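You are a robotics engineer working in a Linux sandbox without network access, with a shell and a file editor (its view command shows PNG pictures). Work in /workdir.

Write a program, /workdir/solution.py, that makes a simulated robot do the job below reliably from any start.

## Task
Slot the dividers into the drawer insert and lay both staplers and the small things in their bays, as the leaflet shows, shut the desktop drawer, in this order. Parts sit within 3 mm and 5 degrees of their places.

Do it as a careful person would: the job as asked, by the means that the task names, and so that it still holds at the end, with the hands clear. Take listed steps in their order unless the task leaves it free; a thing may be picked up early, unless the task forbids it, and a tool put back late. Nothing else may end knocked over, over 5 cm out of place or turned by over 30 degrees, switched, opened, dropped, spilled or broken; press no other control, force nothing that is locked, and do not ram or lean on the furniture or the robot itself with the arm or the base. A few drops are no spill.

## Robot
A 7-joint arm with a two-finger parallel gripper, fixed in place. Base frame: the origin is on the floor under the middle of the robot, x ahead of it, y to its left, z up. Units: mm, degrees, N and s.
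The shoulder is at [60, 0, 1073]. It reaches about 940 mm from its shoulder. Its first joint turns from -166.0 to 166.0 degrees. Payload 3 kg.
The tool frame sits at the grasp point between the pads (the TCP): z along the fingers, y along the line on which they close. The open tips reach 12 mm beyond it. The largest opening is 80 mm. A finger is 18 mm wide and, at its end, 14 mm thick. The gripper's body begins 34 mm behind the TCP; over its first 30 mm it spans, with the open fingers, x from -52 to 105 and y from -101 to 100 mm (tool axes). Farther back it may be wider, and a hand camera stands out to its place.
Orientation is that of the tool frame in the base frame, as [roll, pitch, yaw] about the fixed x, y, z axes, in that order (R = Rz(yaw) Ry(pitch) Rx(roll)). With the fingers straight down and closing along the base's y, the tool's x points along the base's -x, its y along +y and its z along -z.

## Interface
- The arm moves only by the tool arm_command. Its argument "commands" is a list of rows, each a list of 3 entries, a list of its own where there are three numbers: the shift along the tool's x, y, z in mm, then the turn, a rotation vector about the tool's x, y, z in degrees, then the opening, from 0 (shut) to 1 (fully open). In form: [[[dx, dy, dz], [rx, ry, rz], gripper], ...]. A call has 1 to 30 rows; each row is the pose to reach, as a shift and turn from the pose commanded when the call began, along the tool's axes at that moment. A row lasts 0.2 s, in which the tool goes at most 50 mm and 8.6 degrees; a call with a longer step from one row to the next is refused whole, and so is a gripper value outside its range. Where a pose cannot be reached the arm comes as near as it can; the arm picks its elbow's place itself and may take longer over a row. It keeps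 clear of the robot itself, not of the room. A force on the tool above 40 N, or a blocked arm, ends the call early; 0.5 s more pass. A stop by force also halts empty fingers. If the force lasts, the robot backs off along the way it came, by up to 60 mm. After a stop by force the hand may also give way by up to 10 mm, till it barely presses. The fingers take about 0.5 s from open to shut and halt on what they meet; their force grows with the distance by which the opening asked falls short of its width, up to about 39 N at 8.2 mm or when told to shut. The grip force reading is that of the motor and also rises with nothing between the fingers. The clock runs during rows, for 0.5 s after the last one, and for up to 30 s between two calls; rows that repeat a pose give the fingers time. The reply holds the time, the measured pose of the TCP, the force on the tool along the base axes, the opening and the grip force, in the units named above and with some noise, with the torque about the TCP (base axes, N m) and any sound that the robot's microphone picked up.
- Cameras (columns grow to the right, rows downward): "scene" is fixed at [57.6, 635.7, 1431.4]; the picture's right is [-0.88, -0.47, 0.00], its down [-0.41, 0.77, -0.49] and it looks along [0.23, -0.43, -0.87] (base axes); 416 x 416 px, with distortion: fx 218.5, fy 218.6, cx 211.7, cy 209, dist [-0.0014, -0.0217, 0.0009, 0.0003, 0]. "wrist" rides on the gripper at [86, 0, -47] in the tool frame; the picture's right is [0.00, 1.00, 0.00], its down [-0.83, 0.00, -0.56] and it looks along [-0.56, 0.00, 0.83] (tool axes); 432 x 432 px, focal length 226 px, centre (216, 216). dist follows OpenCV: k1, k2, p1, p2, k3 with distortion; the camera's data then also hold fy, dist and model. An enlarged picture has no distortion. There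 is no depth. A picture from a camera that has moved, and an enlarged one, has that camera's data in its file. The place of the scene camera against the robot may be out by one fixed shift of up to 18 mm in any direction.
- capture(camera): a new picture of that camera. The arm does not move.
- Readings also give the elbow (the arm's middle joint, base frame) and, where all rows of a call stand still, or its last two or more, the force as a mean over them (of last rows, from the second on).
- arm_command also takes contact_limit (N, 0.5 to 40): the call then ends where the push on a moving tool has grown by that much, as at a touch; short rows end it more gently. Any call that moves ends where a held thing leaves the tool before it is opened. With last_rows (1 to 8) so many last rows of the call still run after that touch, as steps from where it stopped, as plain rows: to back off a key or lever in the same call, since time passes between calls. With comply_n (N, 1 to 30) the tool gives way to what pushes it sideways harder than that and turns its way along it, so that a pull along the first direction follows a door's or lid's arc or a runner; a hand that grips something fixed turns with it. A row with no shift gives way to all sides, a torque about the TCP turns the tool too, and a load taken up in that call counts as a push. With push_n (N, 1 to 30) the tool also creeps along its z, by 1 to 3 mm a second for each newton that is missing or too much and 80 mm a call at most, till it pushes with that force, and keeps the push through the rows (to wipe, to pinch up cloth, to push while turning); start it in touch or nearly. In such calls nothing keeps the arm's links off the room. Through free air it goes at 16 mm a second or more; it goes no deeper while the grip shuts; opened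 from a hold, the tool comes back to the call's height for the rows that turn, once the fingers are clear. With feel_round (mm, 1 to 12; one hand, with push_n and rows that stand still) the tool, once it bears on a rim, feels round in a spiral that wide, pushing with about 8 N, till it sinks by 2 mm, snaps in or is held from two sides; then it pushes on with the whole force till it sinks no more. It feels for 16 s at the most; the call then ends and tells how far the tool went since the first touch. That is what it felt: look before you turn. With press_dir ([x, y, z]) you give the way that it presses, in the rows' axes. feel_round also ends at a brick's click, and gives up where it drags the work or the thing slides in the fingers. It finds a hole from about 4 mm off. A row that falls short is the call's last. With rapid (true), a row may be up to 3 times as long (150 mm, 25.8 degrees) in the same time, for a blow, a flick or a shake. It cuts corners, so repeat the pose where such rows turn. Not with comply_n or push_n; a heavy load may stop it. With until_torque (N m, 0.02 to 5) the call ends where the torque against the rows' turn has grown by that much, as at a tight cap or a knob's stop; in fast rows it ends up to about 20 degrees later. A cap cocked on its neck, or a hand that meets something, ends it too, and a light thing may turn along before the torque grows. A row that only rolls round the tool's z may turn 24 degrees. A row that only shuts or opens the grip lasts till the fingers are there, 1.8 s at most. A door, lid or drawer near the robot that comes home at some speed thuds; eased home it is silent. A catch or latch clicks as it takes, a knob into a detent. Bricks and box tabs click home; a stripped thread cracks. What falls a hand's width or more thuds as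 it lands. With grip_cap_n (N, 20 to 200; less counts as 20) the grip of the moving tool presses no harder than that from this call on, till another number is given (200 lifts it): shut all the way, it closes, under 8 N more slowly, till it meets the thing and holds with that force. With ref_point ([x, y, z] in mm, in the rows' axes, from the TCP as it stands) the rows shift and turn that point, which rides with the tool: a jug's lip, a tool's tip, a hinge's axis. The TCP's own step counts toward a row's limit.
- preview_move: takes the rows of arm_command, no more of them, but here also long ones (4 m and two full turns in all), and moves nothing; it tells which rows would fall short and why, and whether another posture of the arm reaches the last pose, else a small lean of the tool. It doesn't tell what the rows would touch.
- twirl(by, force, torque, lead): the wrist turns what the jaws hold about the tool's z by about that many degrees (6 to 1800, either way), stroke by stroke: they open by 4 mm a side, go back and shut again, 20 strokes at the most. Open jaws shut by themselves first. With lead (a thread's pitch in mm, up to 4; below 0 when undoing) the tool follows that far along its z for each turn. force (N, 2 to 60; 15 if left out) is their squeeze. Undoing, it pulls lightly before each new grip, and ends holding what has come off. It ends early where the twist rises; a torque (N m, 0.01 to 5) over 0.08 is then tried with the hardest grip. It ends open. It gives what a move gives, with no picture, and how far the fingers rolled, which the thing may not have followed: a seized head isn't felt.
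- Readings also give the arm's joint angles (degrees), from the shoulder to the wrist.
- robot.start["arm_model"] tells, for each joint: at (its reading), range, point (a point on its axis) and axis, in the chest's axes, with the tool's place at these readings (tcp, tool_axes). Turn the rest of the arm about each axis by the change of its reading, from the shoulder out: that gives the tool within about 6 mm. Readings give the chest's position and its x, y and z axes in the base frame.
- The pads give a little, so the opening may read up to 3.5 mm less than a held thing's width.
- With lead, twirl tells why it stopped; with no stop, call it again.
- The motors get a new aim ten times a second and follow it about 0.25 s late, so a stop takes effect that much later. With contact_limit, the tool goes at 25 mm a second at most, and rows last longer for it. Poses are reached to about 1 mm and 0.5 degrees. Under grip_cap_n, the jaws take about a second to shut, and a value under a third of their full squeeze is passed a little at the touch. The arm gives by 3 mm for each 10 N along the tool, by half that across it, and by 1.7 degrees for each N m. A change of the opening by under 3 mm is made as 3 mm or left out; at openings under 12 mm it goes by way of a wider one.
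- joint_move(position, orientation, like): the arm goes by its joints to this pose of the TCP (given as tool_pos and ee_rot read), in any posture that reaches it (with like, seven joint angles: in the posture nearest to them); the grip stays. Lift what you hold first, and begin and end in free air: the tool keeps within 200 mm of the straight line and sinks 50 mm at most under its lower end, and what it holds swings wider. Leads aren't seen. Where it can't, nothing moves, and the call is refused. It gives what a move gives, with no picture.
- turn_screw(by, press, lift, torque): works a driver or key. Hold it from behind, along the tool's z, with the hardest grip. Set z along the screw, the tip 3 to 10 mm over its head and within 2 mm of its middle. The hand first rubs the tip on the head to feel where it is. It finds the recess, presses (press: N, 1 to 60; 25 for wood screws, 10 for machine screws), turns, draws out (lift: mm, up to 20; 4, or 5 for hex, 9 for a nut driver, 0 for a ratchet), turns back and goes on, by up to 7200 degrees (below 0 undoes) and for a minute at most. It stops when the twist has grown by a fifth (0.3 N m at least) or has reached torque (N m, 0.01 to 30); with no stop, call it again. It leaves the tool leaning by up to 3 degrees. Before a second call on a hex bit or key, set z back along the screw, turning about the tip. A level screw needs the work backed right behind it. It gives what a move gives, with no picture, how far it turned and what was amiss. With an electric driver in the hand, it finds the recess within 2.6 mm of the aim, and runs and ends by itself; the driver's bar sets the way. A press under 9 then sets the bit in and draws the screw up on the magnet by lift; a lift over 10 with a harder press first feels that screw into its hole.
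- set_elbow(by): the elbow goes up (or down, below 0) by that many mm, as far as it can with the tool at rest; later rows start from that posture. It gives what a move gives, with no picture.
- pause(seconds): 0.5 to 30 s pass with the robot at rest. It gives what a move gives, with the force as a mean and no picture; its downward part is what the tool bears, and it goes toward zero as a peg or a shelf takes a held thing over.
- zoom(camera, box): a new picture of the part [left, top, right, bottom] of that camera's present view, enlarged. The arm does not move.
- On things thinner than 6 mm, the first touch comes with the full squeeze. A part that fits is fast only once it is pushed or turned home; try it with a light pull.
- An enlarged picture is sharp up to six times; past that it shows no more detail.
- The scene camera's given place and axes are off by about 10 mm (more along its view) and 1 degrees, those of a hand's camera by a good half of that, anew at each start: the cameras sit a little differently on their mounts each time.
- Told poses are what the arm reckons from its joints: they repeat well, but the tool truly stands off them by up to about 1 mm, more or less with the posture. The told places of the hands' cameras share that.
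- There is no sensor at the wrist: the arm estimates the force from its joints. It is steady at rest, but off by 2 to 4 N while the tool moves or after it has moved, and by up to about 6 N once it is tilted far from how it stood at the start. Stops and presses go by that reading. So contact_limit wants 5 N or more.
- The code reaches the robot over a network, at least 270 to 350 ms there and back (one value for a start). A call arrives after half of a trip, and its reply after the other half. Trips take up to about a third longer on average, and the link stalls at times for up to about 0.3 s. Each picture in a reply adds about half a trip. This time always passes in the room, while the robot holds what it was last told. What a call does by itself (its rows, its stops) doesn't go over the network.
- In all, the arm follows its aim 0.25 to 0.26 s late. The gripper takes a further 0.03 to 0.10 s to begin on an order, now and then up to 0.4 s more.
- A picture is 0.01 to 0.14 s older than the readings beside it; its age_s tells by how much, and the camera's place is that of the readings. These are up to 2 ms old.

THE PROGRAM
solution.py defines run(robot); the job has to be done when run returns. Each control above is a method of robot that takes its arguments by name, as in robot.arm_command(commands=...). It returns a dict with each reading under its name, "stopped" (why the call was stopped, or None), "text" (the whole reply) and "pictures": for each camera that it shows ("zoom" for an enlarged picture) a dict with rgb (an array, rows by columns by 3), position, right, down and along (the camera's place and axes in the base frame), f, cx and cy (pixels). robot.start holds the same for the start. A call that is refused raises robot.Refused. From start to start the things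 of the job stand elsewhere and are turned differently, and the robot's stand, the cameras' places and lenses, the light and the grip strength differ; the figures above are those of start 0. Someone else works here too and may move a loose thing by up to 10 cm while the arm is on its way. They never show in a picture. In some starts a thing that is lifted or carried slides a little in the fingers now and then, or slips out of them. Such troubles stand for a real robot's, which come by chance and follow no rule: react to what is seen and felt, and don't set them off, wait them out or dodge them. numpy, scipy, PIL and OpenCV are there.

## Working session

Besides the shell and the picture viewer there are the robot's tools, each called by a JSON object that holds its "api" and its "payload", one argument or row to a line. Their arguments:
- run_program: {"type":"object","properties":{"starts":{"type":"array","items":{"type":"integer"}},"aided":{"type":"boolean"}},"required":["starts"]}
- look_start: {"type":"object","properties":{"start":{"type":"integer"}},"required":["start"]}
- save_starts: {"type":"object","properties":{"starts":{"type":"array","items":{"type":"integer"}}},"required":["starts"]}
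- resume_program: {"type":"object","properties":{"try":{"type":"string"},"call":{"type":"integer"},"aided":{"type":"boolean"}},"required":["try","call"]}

Start 0 reads:
clock: 0.0
tool_pos: [460.3, 113.2, 1041.8]
ee_rot: [180.0, 0.1, -179.8]
force: [0.0, 0.0, 0.0]
wrist_torque: [0.0, 0.0, 0.0]
width: 80.0
grasp_force: 0.0
joint angles: [14.2, -21.0, 1.6, 145.4, 0.6, 55.5, 15.1]
elbow: [25.0, -7.0, 1398.1]
chest position: [-0.1, 0.0, 1073.0]
chest axes: [[1.0, 0.0, 0.0], [0.0, 1.0, 0.0], [0.0, 0.0, 1.0]]
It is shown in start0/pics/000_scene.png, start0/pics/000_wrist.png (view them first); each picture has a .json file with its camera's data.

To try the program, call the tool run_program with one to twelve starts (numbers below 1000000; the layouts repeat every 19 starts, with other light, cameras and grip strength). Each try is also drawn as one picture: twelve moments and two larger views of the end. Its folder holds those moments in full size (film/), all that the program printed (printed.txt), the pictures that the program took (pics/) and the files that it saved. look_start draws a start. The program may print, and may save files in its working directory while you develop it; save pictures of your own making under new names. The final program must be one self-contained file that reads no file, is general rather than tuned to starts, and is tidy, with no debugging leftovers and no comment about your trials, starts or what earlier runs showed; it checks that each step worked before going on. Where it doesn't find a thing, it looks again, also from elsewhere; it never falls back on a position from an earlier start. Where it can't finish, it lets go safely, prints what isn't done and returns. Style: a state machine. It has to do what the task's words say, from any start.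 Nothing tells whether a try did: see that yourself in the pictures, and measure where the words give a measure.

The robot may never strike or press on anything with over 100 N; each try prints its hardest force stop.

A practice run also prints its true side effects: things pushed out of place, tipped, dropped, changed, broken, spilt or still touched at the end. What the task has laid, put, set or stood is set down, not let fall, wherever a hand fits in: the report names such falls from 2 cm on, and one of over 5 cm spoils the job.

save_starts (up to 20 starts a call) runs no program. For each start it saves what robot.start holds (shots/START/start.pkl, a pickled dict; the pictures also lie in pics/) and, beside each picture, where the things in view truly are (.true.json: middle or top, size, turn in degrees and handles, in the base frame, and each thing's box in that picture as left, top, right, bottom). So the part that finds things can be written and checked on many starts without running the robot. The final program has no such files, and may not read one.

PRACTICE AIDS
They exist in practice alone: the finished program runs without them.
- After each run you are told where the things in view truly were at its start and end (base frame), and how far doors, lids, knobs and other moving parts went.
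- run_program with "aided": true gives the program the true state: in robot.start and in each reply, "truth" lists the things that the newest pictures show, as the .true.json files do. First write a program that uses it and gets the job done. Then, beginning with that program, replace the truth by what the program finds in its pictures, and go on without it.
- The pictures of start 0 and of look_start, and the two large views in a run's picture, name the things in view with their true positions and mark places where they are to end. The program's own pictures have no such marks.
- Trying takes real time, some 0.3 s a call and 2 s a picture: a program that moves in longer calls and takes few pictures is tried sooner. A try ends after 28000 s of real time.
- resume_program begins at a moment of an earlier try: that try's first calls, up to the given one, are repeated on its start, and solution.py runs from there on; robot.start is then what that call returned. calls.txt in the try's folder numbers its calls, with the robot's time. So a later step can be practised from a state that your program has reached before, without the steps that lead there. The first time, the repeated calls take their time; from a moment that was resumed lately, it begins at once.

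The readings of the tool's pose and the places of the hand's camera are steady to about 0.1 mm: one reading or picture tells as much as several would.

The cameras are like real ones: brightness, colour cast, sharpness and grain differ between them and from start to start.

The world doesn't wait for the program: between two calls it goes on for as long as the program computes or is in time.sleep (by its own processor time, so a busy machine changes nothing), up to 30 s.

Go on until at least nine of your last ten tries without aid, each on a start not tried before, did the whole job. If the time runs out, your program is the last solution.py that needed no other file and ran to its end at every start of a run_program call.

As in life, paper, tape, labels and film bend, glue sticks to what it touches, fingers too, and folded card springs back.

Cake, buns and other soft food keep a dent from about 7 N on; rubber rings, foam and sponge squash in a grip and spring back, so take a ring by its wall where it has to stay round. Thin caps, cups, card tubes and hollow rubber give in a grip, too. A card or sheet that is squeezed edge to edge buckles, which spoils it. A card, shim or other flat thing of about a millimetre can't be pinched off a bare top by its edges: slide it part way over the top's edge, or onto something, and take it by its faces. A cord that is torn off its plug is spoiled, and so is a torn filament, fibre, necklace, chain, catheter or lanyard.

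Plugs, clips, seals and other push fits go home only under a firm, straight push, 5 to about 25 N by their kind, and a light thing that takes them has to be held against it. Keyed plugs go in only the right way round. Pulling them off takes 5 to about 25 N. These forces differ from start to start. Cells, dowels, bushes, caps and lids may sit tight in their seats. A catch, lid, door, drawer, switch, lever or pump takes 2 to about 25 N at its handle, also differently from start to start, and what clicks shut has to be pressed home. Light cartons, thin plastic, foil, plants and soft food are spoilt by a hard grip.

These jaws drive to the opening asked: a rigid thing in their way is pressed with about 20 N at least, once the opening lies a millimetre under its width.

```bash
cd /workdir; ls -laR . | head -50; cat start0/pics/*.json; nproc; free -g; python3 -c "import cv2, numpy, scipy; print(cv2.__version__, numpy.__version__, scipy.__version__)"
```

```text
.:
total 16
drwxr-xr-x  4 agent agent 4096 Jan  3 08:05 .
drwxr-xr-x 22 root  root  4096 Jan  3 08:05 ..
drwxr-xr-x  2 agent agent 4096 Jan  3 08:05 pics
drwxr-xr-x  3 agent agent 4096 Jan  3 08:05 start0

./pics:
total 8
drwxr-xr-x 2 agent agent 4096 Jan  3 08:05 .
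drwxr-xr-x 4 agent agent 4096 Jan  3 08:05 ..

./start0:
total 12
drwxr-xr-x 3 agent agent 4096 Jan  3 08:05 .
drwxr-xr-x 4 agent agent 4096 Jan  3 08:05 ..
drwxr-xr-x 2 agent agent 4096 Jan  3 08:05 pics

./start0/pics:
total 516
drwxr-xr-x 2 agent agent   4096 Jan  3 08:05 .
drwxr-xr-x 3 agent agent   4096 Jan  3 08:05 ..
-rw-r--r-- 1 agent agent    274 Jan  1  1970 000_scene.json
-rw-r--r-- 1 agent agent 237026 Jan  1  1970 000_scene.png
-rw-r--r-- 1 agent agent    189 Jan  1  1970 000_wrist.json
-rw-r--r-- 1 agent agent 270426 Jan  1  1970 000_wrist.png
{"position": [57.6, 635.7, 1431.4], "right": [-0.8845, -0.4665, 0.0], "down": [-0.4065, 0.7707, -0.4907], "along": [0.2289, -0.434, -0.8713], "f": 218.5, "cx": 211.7, "cy": 209.0, "fy": 218.6, "dist": [-0.0014, -0.0217, 0.0009, 0.0003, 0], "model": "radial", "age_s": 0.086}{"position": [373.2, 112.0, 1088.1], "right": [-0.004, 1.0, 0.0009], "down": [0.825, 0.0028, 0.5651], "along": [0.565, 0.0031, -0.825], "f": 225.9, "cx": 216.0, "cy": 216.0, "age_s": 0.098}2
               total        used        free      shared  buff/cache   available
Mem:               3           0           3           0           0           3
Swap:              0           0           0
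4.12.0 2.3.5 1.16.1
```

View /workdir/start0/pics/000_scene.png

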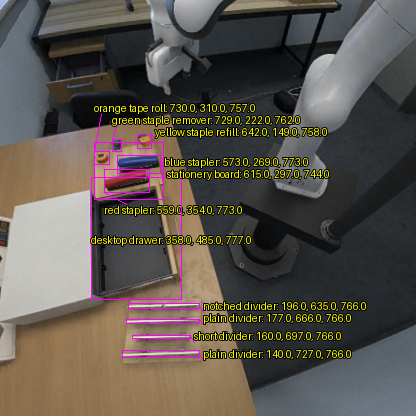

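View /workdir/start0/pics/000_wrist.png

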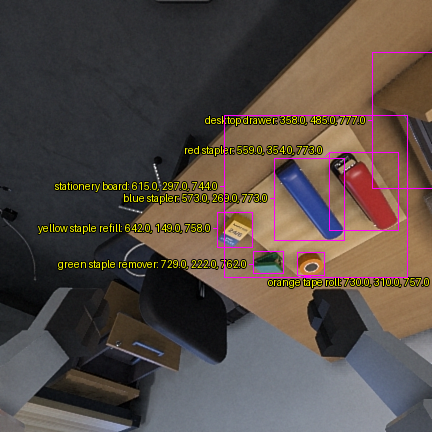

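{"api": "save_starts", "payload": {
  "starts": [0,1,2,3,4,5,6,7,8,9,10,11,12,13,14,15,16,17,18]
}}

```text
shots/0: start.pkl, pics/000_scene.true.json, pics/000_wrist.true.json
shots/1: start.pkl, pics/000_scene.true.json, pics/000_wrist.true.json
shots/2: start.pkl, pics/000_scene.true.json, pics/000_wrist.true.json
shots/3: start.pkl, pics/000_scene.true.json, pics/000_wrist.true.json
shots/4: start.pkl, pics/000_scene.true.json, pics/000_wrist.true.json
shots/5: start.pkl, pics/000_scene.true.json, pics/000_wrist.true.json
shots/6: start.pkl, pics/000_scene.true.json, pics/000_wrist.true.json
shots/7: start.pkl, pics/000_scene.true.json, pics/000_wrist.true.json
shots/8: start.pkl, pics/000_scene.true.json, pics/000_wrist.true.json
shots/9: start.pkl, pics/000_scene.true.json, pics/000_wrist.true.json
shots/10: start.pkl, pics/000_scene.true.json, pics/000_wrist.true.json
shots/11: start.pkl, pics/000_scene.true.json, pics/000_wrist.true.json
shots/12: start.pkl, pics/000_scene.true.json, pics/000_wrist.true.json
shots/13: start.pkl, pics/000_scene.true.json, pics/000_wrist.true.json
shots/14: start.pkl, pics/000_scene.true.json, pics/000_wrist.true.json
shots/15: start.pkl, pics/000_scene.true.json, pics/000_wrist.true.json
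shots/16: start.pkl, pics/000_scene.true.json, pics/000_wrist.true.json
shots/17: start.pkl, pics/000_scene.true.json, pics/000_wrist.true.json
shots/18: start.pkl, pics/000_scene.true.json, pics/000_wrist.true.json
```

{"api": "look_start", "payload": {
  "start": 1
}}

```text
clock: 0.0
tool_pos: [443.5, 71.2, 1019.8]
ee_rot: [-180.0, 0.0, 179.8]
force: [0.0, 0.0, 0.0]
wrist_torque: [0.0, 0.0, 0.0]
width: 80.1
grasp_force: 0.0
joint angles: [9.5, -23.9, 1.0, 151.4, 0.5, 52.4, 10.3]
elbow: [7.9, -7.0, 1394.9]
chest position: [-0.1, 0.1, 1073.0]
chest axes: [[1.0, 0.0, 0.0], [0.0, 1.0, 0.0], [0.0, 0.0, 1.0]]
pictures: runs/002_start1/pics/000_scene.png, runs/002_start1/pics/000_wrist.png
```

```bash
cd /workdir; cat shots/0/pics/000_scene.true.json; echo; cat shots/0/pics/000_wrist.true.json; echo; ls shots/0/pics; python3 -c "
import pickle
d=pickle.load(open('shots/0/start.pkl','rb'))
for k,v in d.items():
    if k!='pictures': print(k,':',v)
for k,v in d['pictures'].items():
    print(k,{a:(b if a!='rgb' else b.shape) for a,b in v.items()})
"
```

```text
{"time_s": 0.0, "things": [{"name": "plain divider", "centre": [140.0, 727.0, 766.0], "size": [4.0, 185.0, 36.0], "yaw": -59.0, "tilt": 0, "foot_top_z": [748.0, 784.0], "box": [122, 350, 199, 357]}, {"name": "plain divider", "centre": [177.0, 666.0, 766.0], "size": [4.0, 185.0, 36.0], "yaw": -59.0, "tilt": 0, "foot_top_z": [748.0, 784.0], "box": [126, 319, 199, 323]}, {"name": "notched divider", "centre": [196.0, 635.0, 766.0], "size": [4.0, 185.0, 36.0], "yaw": -59.0, "tilt": 0, "foot_top_z": [748.0, 784.0], "box": [128, 303, 199, 308]}, {"name": "short divider", "centre": [160.0, 697.0, 766.0], "size": [4.0, 142.0, 36.0], "yaw": -59.0, "tilt": 0, "foot_top_z": [748.0, 784.0], "box": [132, 335, 190, 338]}, {"name":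 "red stapler", "centre": [559.0, 354.0, 773.0], "size": [36.0, 152.0, 51.0], "yaw": 135.0, "tilt": 0, "foot_top_z": [748.0, 799.0], "box": [104, 169, 149, 192]}, {"name": "blue stapler", "centre": [573.0, 269.0, 773.0], "size": [36.0, 152.0, 51.0], "yaw": -48.0, "tilt": 0, "foot_top_z": [748.0, 799.0], "box": [117, 155, 160, 173]}, {"name": "yellow staple refill", "centre": [642.0, 149.0, 758.0], "size": [36.0, 62.0, 22.0], "yaw": 61.0, "tilt": 11, "foot_top_z": [740.0, 775.0], "box": [137, 134, 151, 148]}, {"name": "green staple remover", "centre": [729.0, 222.0, 762.0], "size": [28.0, 54.0, 35.0], "yaw": 41.0, "tilt": 11, "foot_top_z": [740.0, 785.0], "box": [112, 139, 121, 151]}, {"name": "orange tape roll", "centre": [730.0, 310.0, 757.0], "size": [48.0, 48.0, 19.0], "yaw": -45.0, "tilt": 0, "foot_top_z": [748.0, 767.0], "box": [94, 151, 109, 164]}, {"name": "desktop drawer", "centre": [358.0, 485.0, 777.0], "handles": [[294.0, 421.0, 802.0]], "moves": "slides", "axis": [-0.71, -0.71, 0.0], "now": 200.0, "shut_open": [0.0, 200.0], "box": [91, 177, 181, 299]}, {"name": "stationery board", "centre": [615.0, 297.0, 744.0], "size": [230.0, 245.0, 8.0], "yaw": -45.0, "tilt": 0, "foot_top_z": [740.0, 748.0], "box": [94, 142, 163, 199]}]}
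{"time_s": 0.0, "things": [{"name": "plain divider", "centre": [140.0, 727.0, 766.0], "size": [4.0, 185.0, 36.0], "yaw": -59.0, "tilt": 0, "foot_top_z": [748.0, 784.0]}, {"name": "plain divider", "centre": [177.0, 666.0, 766.0], "size": [4.0, 185.0, 36.0], "yaw": -59.0, "tilt": 0, "foot_top_z": [748.0, 784.0]}, {"name": "notched divider", "centre": [196.0, 635.0, 766.0], "size": [4.0, 185.0, 36.0], "yaw": -59.0, "tilt": 0, "foot_top_z": [748.0, 784.0]}, {"name": "short divider", "centre": [160.0, 697.0, 766.0], "size": [4.0, 142.0, 36.0], "yaw": -59.0, "tilt": 0, "foot_top_z": [748.0, 784.0]}, {"name": "red stapler", "centre": [559.0, 354.0, 773.0], "size": [36.0, 152.0, 51.0], "yaw": 135.0, "tilt": 0, "foot_top_z": [748.0, 799.0], "box": [329, 152, 398, 230]}, {"name": "blue stapler", "centre": [573.0, 269.0, 773.0], "size": [36.0, 152.0, 51.0], "yaw": -48.0, "tilt": 0, "foot_top_z": [748.0, 799.0], "box": [274, 158, 344, 240]}, {"name": "yellow staple refill", "centre": [642.0, 149.0, 758.0], "size": [36.0, 62.0, 22.0], "yaw": 61.0, "tilt": 11, "foot_top_z": [740.0, 775.0], "box": [217, 212, 252, 247]}, {"name": "green staple remover", "centre": [729.0, 222.0, 762.0], "size": [28.0, 54.0, 35.0], "yaw": 41.0, "tilt": 11, "foot_top_z": [740.0, 785.0], "box": [253, 251, 283, 273]}, {"name": "orange tape roll", "centre": [730.0, 310.0, 757.0], "size": [48.0, 48.0, 19.0], "yaw": -45.0, "tilt": 0, "foot_top_z": [748.0, 767.0], "box": [297, 252, 324, 275]}, {"name": "desktop drawer", "centre": [358.0, 485.0, 777.0], "handles": [[294.0, 421.0, 802.0]], "moves": "slides", "axis": [-0.71, -0.71, 0.0], "now": 200.0, "shut_open": [0.0, 200.0], "box": [372, 52, 432, 188]}, {"name": "stationery board", "centre": [615.0, 297.0, 744.0], "size": [230.0, 245.0, 8.0], "yaw": -45.0, "tilt":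 0, "foot_top_z": [740.0, 748.0], "box": [224, 115, 407, 277]}]}
000_scene.json
000_scene.png
000_scene.true.json
000_wrist.json
000_wrist.png
000_wrist.true.json
stopped : None
text : clock: 0.0
tool_pos: [460.3, 113.2, 1041.8]
ee_rot: [180.0, 0.1, -179.8]
force: [0.0, 0.0, 0.0]
wrist_torque: [0.0, 0.0, 0.0]
width: 80.0
grasp_force: 0.0
joint angles: [14.2, -21.0, 1.6, 145.4, 0.6, 55.5, 15.1]
elbow: [25.0, -7.0, 1398.1]
chest position: [-0.1, 0.0, 1073.0]
chest axes: [[1.0, 0.0, 0.0], [0.0, 1.0, 0.0], [0.0, 0.0, 1.0]]
clock : 0.0
tool_pos : [460.3, 113.2, 1041.8]
ee_rot : [180.0, 0.1, -179.8]
force : [0.0, 0.0, 0.0]
wrist_torque : [0.0, 0.0, 0.0]
width : 80.0
grasp_force : 0.0
joint angles : [14.2, -21.0, 1.6, 145.4, 0.6, 55.5, 15.1]
elbow : [25.0, -7.0, 1398.1]
chest position : [-0.1, 0.0, 1073.0]
chest axes : [[1.0, 0.0, 0.0], [0.0, 1.0, 0.0], [0.0, 0.0, 1.0]]
arm_model : {'at': [14.15, -20.96, 1.59, 145.37, 0.6, 55.47, 15.11], 'range': [[-164.0, 164.0], [-99.0, 99.0], [-164.0, 164.0], [6.0, 174.0], [-164.0, 164.0], [-33.0, 179.0], [-209.0, 119.0]], 'point': [[60.0, 0.0, 0.0], [60.0, 0.0, 0.0], [-49.6, -27.6, 295.1], [24.5, -6.6, 324.6], [374.9, 89.9, 175.6], [374.9, 89.9, 175.6], [460.0, 113.1, 68.8]], 'axis': [[0.0, 0.0, 1.0], [-0.2445, 0.9697, 0.0], [-0.3469, -0.0875, 0.9338], [-0.2695, 0.9629, -0.0099], [0.7959, 0.2169, -0.5652], [-0.2638, 0.9646, -0.0013], [0.0022, -0.0007, -1.0]], 'slides': [False, False, False, False, False, False, False], 'tcp': [460.2, 113.0, -31.2], 'tool_axes': [[-1.0, -0.0032, -0.0022], [-0.0032, 1.0, -0.0008], [0.0022, -0.0007, -1.0]]}
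scene {'position': array([  57.6,  635.7, 1431.4]), 'right': array([-0.8845, -0.4665,  0.    ]), 'down': array([-0.4065,  0.7707, -0.4907]), 'along': array([ 0.2289, -0.434 , -0.8713]), 'f': 218.5, 'cx': 211.7, 'cy': 209.0, 'fy': 218.6, 'dist': array([-0.0014, -0.0217,  0.0009,  0.0003,  0.    ]), 'model': 'radial', 'age_s': 0.086, 'rgb': (416, 416, 3)}
wrist {'position': array([ 373.2,  112. , 1088.1]), 'right': array([-4.e-03,  1.e+00,  9.e-04]), 'down': array([0.825 , 0.0028, 0.5651]), 'along': array([ 0.565 ,  0.0031, -0.825 ]), 'f': 225.9, 'cx': 216.0, 'cy': 216.0, 'age_s': 0.098, 'rgb': (432, 432, 3)}
```

```bash
cd /workdir; mkdir -p tmp; python3 -c "
import pickle, numpy as np, cv2
ims=[];ws=[]
for s in range(19):
    d=pickle.load(open(f'shots/{s}/start.pkl','rb'))
    im=np.ascontiguousarray(d['pictures']['scene']['rgb'][:,:,::-1]); cv2.putText(im,str(s),(5,20),0,0.7,(0,255,255),2); ims.append(im)
    im=np.ascontiguousarray(d['pictures']['wrist']['rgb'][:,:,::-1]); cv2.putText(im,str(s),(5,20),0,0.7,(0,255,255),2); ws.append(im)
    print(s,d['pictures']['scene']['rgb'].shape,d['pictures']['wrist']['rgb'].shape, d['pictures']['scene']['position'],d['pictures']['wrist']['f'],d['tool_pos'],d['chest position'])
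ims.append(ims[0]*0); ws.append(ws[0]*0)
cv2.imwrite('tmp/sc_a.png',np.vstack([np.hstack(ims[i*4:i*4+4]) for i in range(3)]))
cv2.imwrite('tmp/sc_b.png',np.vstack([np.hstack(ims[i*4:i*4+4]) for i in range(3,5)]))
cv2.imwrite('tmp/wr_a.png',np.vstack([np.hstack(ws[i*4:i*4+4]) for i in range(3)]))
"
```

```text
0 (416, 416, 3) (432, 432, 3) [  57.6  635.7 1431.4] 225.9 [460.3, 113.2, 1041.8] [-0.1, 0.0, 1073.0]
1 (416, 416, 3) (432, 432, 3) [ 224.6  636.7 1430.2] 225.9 [443.5, 71.2, 1019.8] [-0.1, 0.1, 1073.0]
2 (416, 416, 3) (432, 432, 3) [ 401.4 -625.9 1277.6] 225.9 [435.5, -31.0, 1015.5] [-0.0, 0.0, 1073.0]
3 (416, 416, 3) (432, 432, 3) [ 230.5  492.3 1429.8] 225.9 [426.2, 130.4, 1044.1] [-0.0, -0.2, 1072.9]
4 (416, 416, 3) (432, 432, 3) [  66.9  502.2 1431.9] 225.9 [429.8, 349.7, 1097.8] [-0.0, 0.1, 1073.0]
5 (416, 416, 3) (432, 432, 3) [  63.5  497.7 1430.1] 225.9 [16.6, 431.3, 1008.3] [-0.1, 0.0, 1073.0]
6 (416, 416, 3) (432, 432, 3) [ 229.1  634.6 1272.4] 225.9 [437.9, 84.0, 1032.3] [0.0, 0.1, 1073.0]
7 (416, 416, 3) (432, 432, 3) [ 230.6  639.9 1430.5] 225.9 [312.0, 358.6, 1099.7] [-0.1, -0.0, 1073.1]
8 (416, 416, 3) (432, 432, 3) [ 226.6  636.  1271.1] 225.9 [526.4, 26.7, 1043.5] [-0.1, 0.0, 1073.1]
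9 (416, 416, 3) (432, 432, 3) [ 225.4  488.9 1429.6] 225.9 [473.1, -9.1, 1037.6] [0.3, 0.0, 1073.0]
10 (416, 416, 3) (432, 432, 3) [ 401.3  495.7 1427.4] 225.9 [382.4, 298.6, 1055.7] [-0.1, 0.0, 1073.1]
11 (416, 416, 3) (432, 432, 3) [ 390.1  641.1 1429.9] 225.9 [57.6, 523.8, 1055.9] [-0.1, 0.0, 1072.9]
12 (416, 416, 3) (432, 432, 3) [ 224.3  636.7 1430.2] 225.9 [90.3, 401.7, 1011.6] [-0.0, -0.1, 1073.2]
13 (416, 416, 3) (432, 432, 3) [ 223.3 -469.8 1447. ] 225.9 [201.0, 498.4, 1099.2] [0.0, -0.1, 1073.0]
14 (416, 416, 3) (432, 432, 3) [ 234.7  645.  1431.5] 225.9 [485.9, 264.3, 1033.7] [0.1, -0.2, 1073.0]
15 (416, 416, 3) (432, 432, 3) [  64.  -480.3 1437.7] 225.9 [441.9, 119.4, 1060.4] [-0.0, -0.1, 1073.1]
16 (416, 416, 3) (432, 432, 3) [ 392.7  641.5 1429.1] 225.9 [64.8, 485.3, 1038.3] [0.1, -0.1, 1073.2]
17 (416, 416, 3) (432, 432, 3) [ 220.6  634.5 1431. ] 225.9 [63.4, 375.7, 1036.9] [-0.1, 0.2, 1073.0]
18 (416, 416, 3) (432, 432, 3) [ 235.1  497.3 1270.9] 225.9 [377.8, 239.4, 1048.0] [0.0, 0.0, 1073.0]
```

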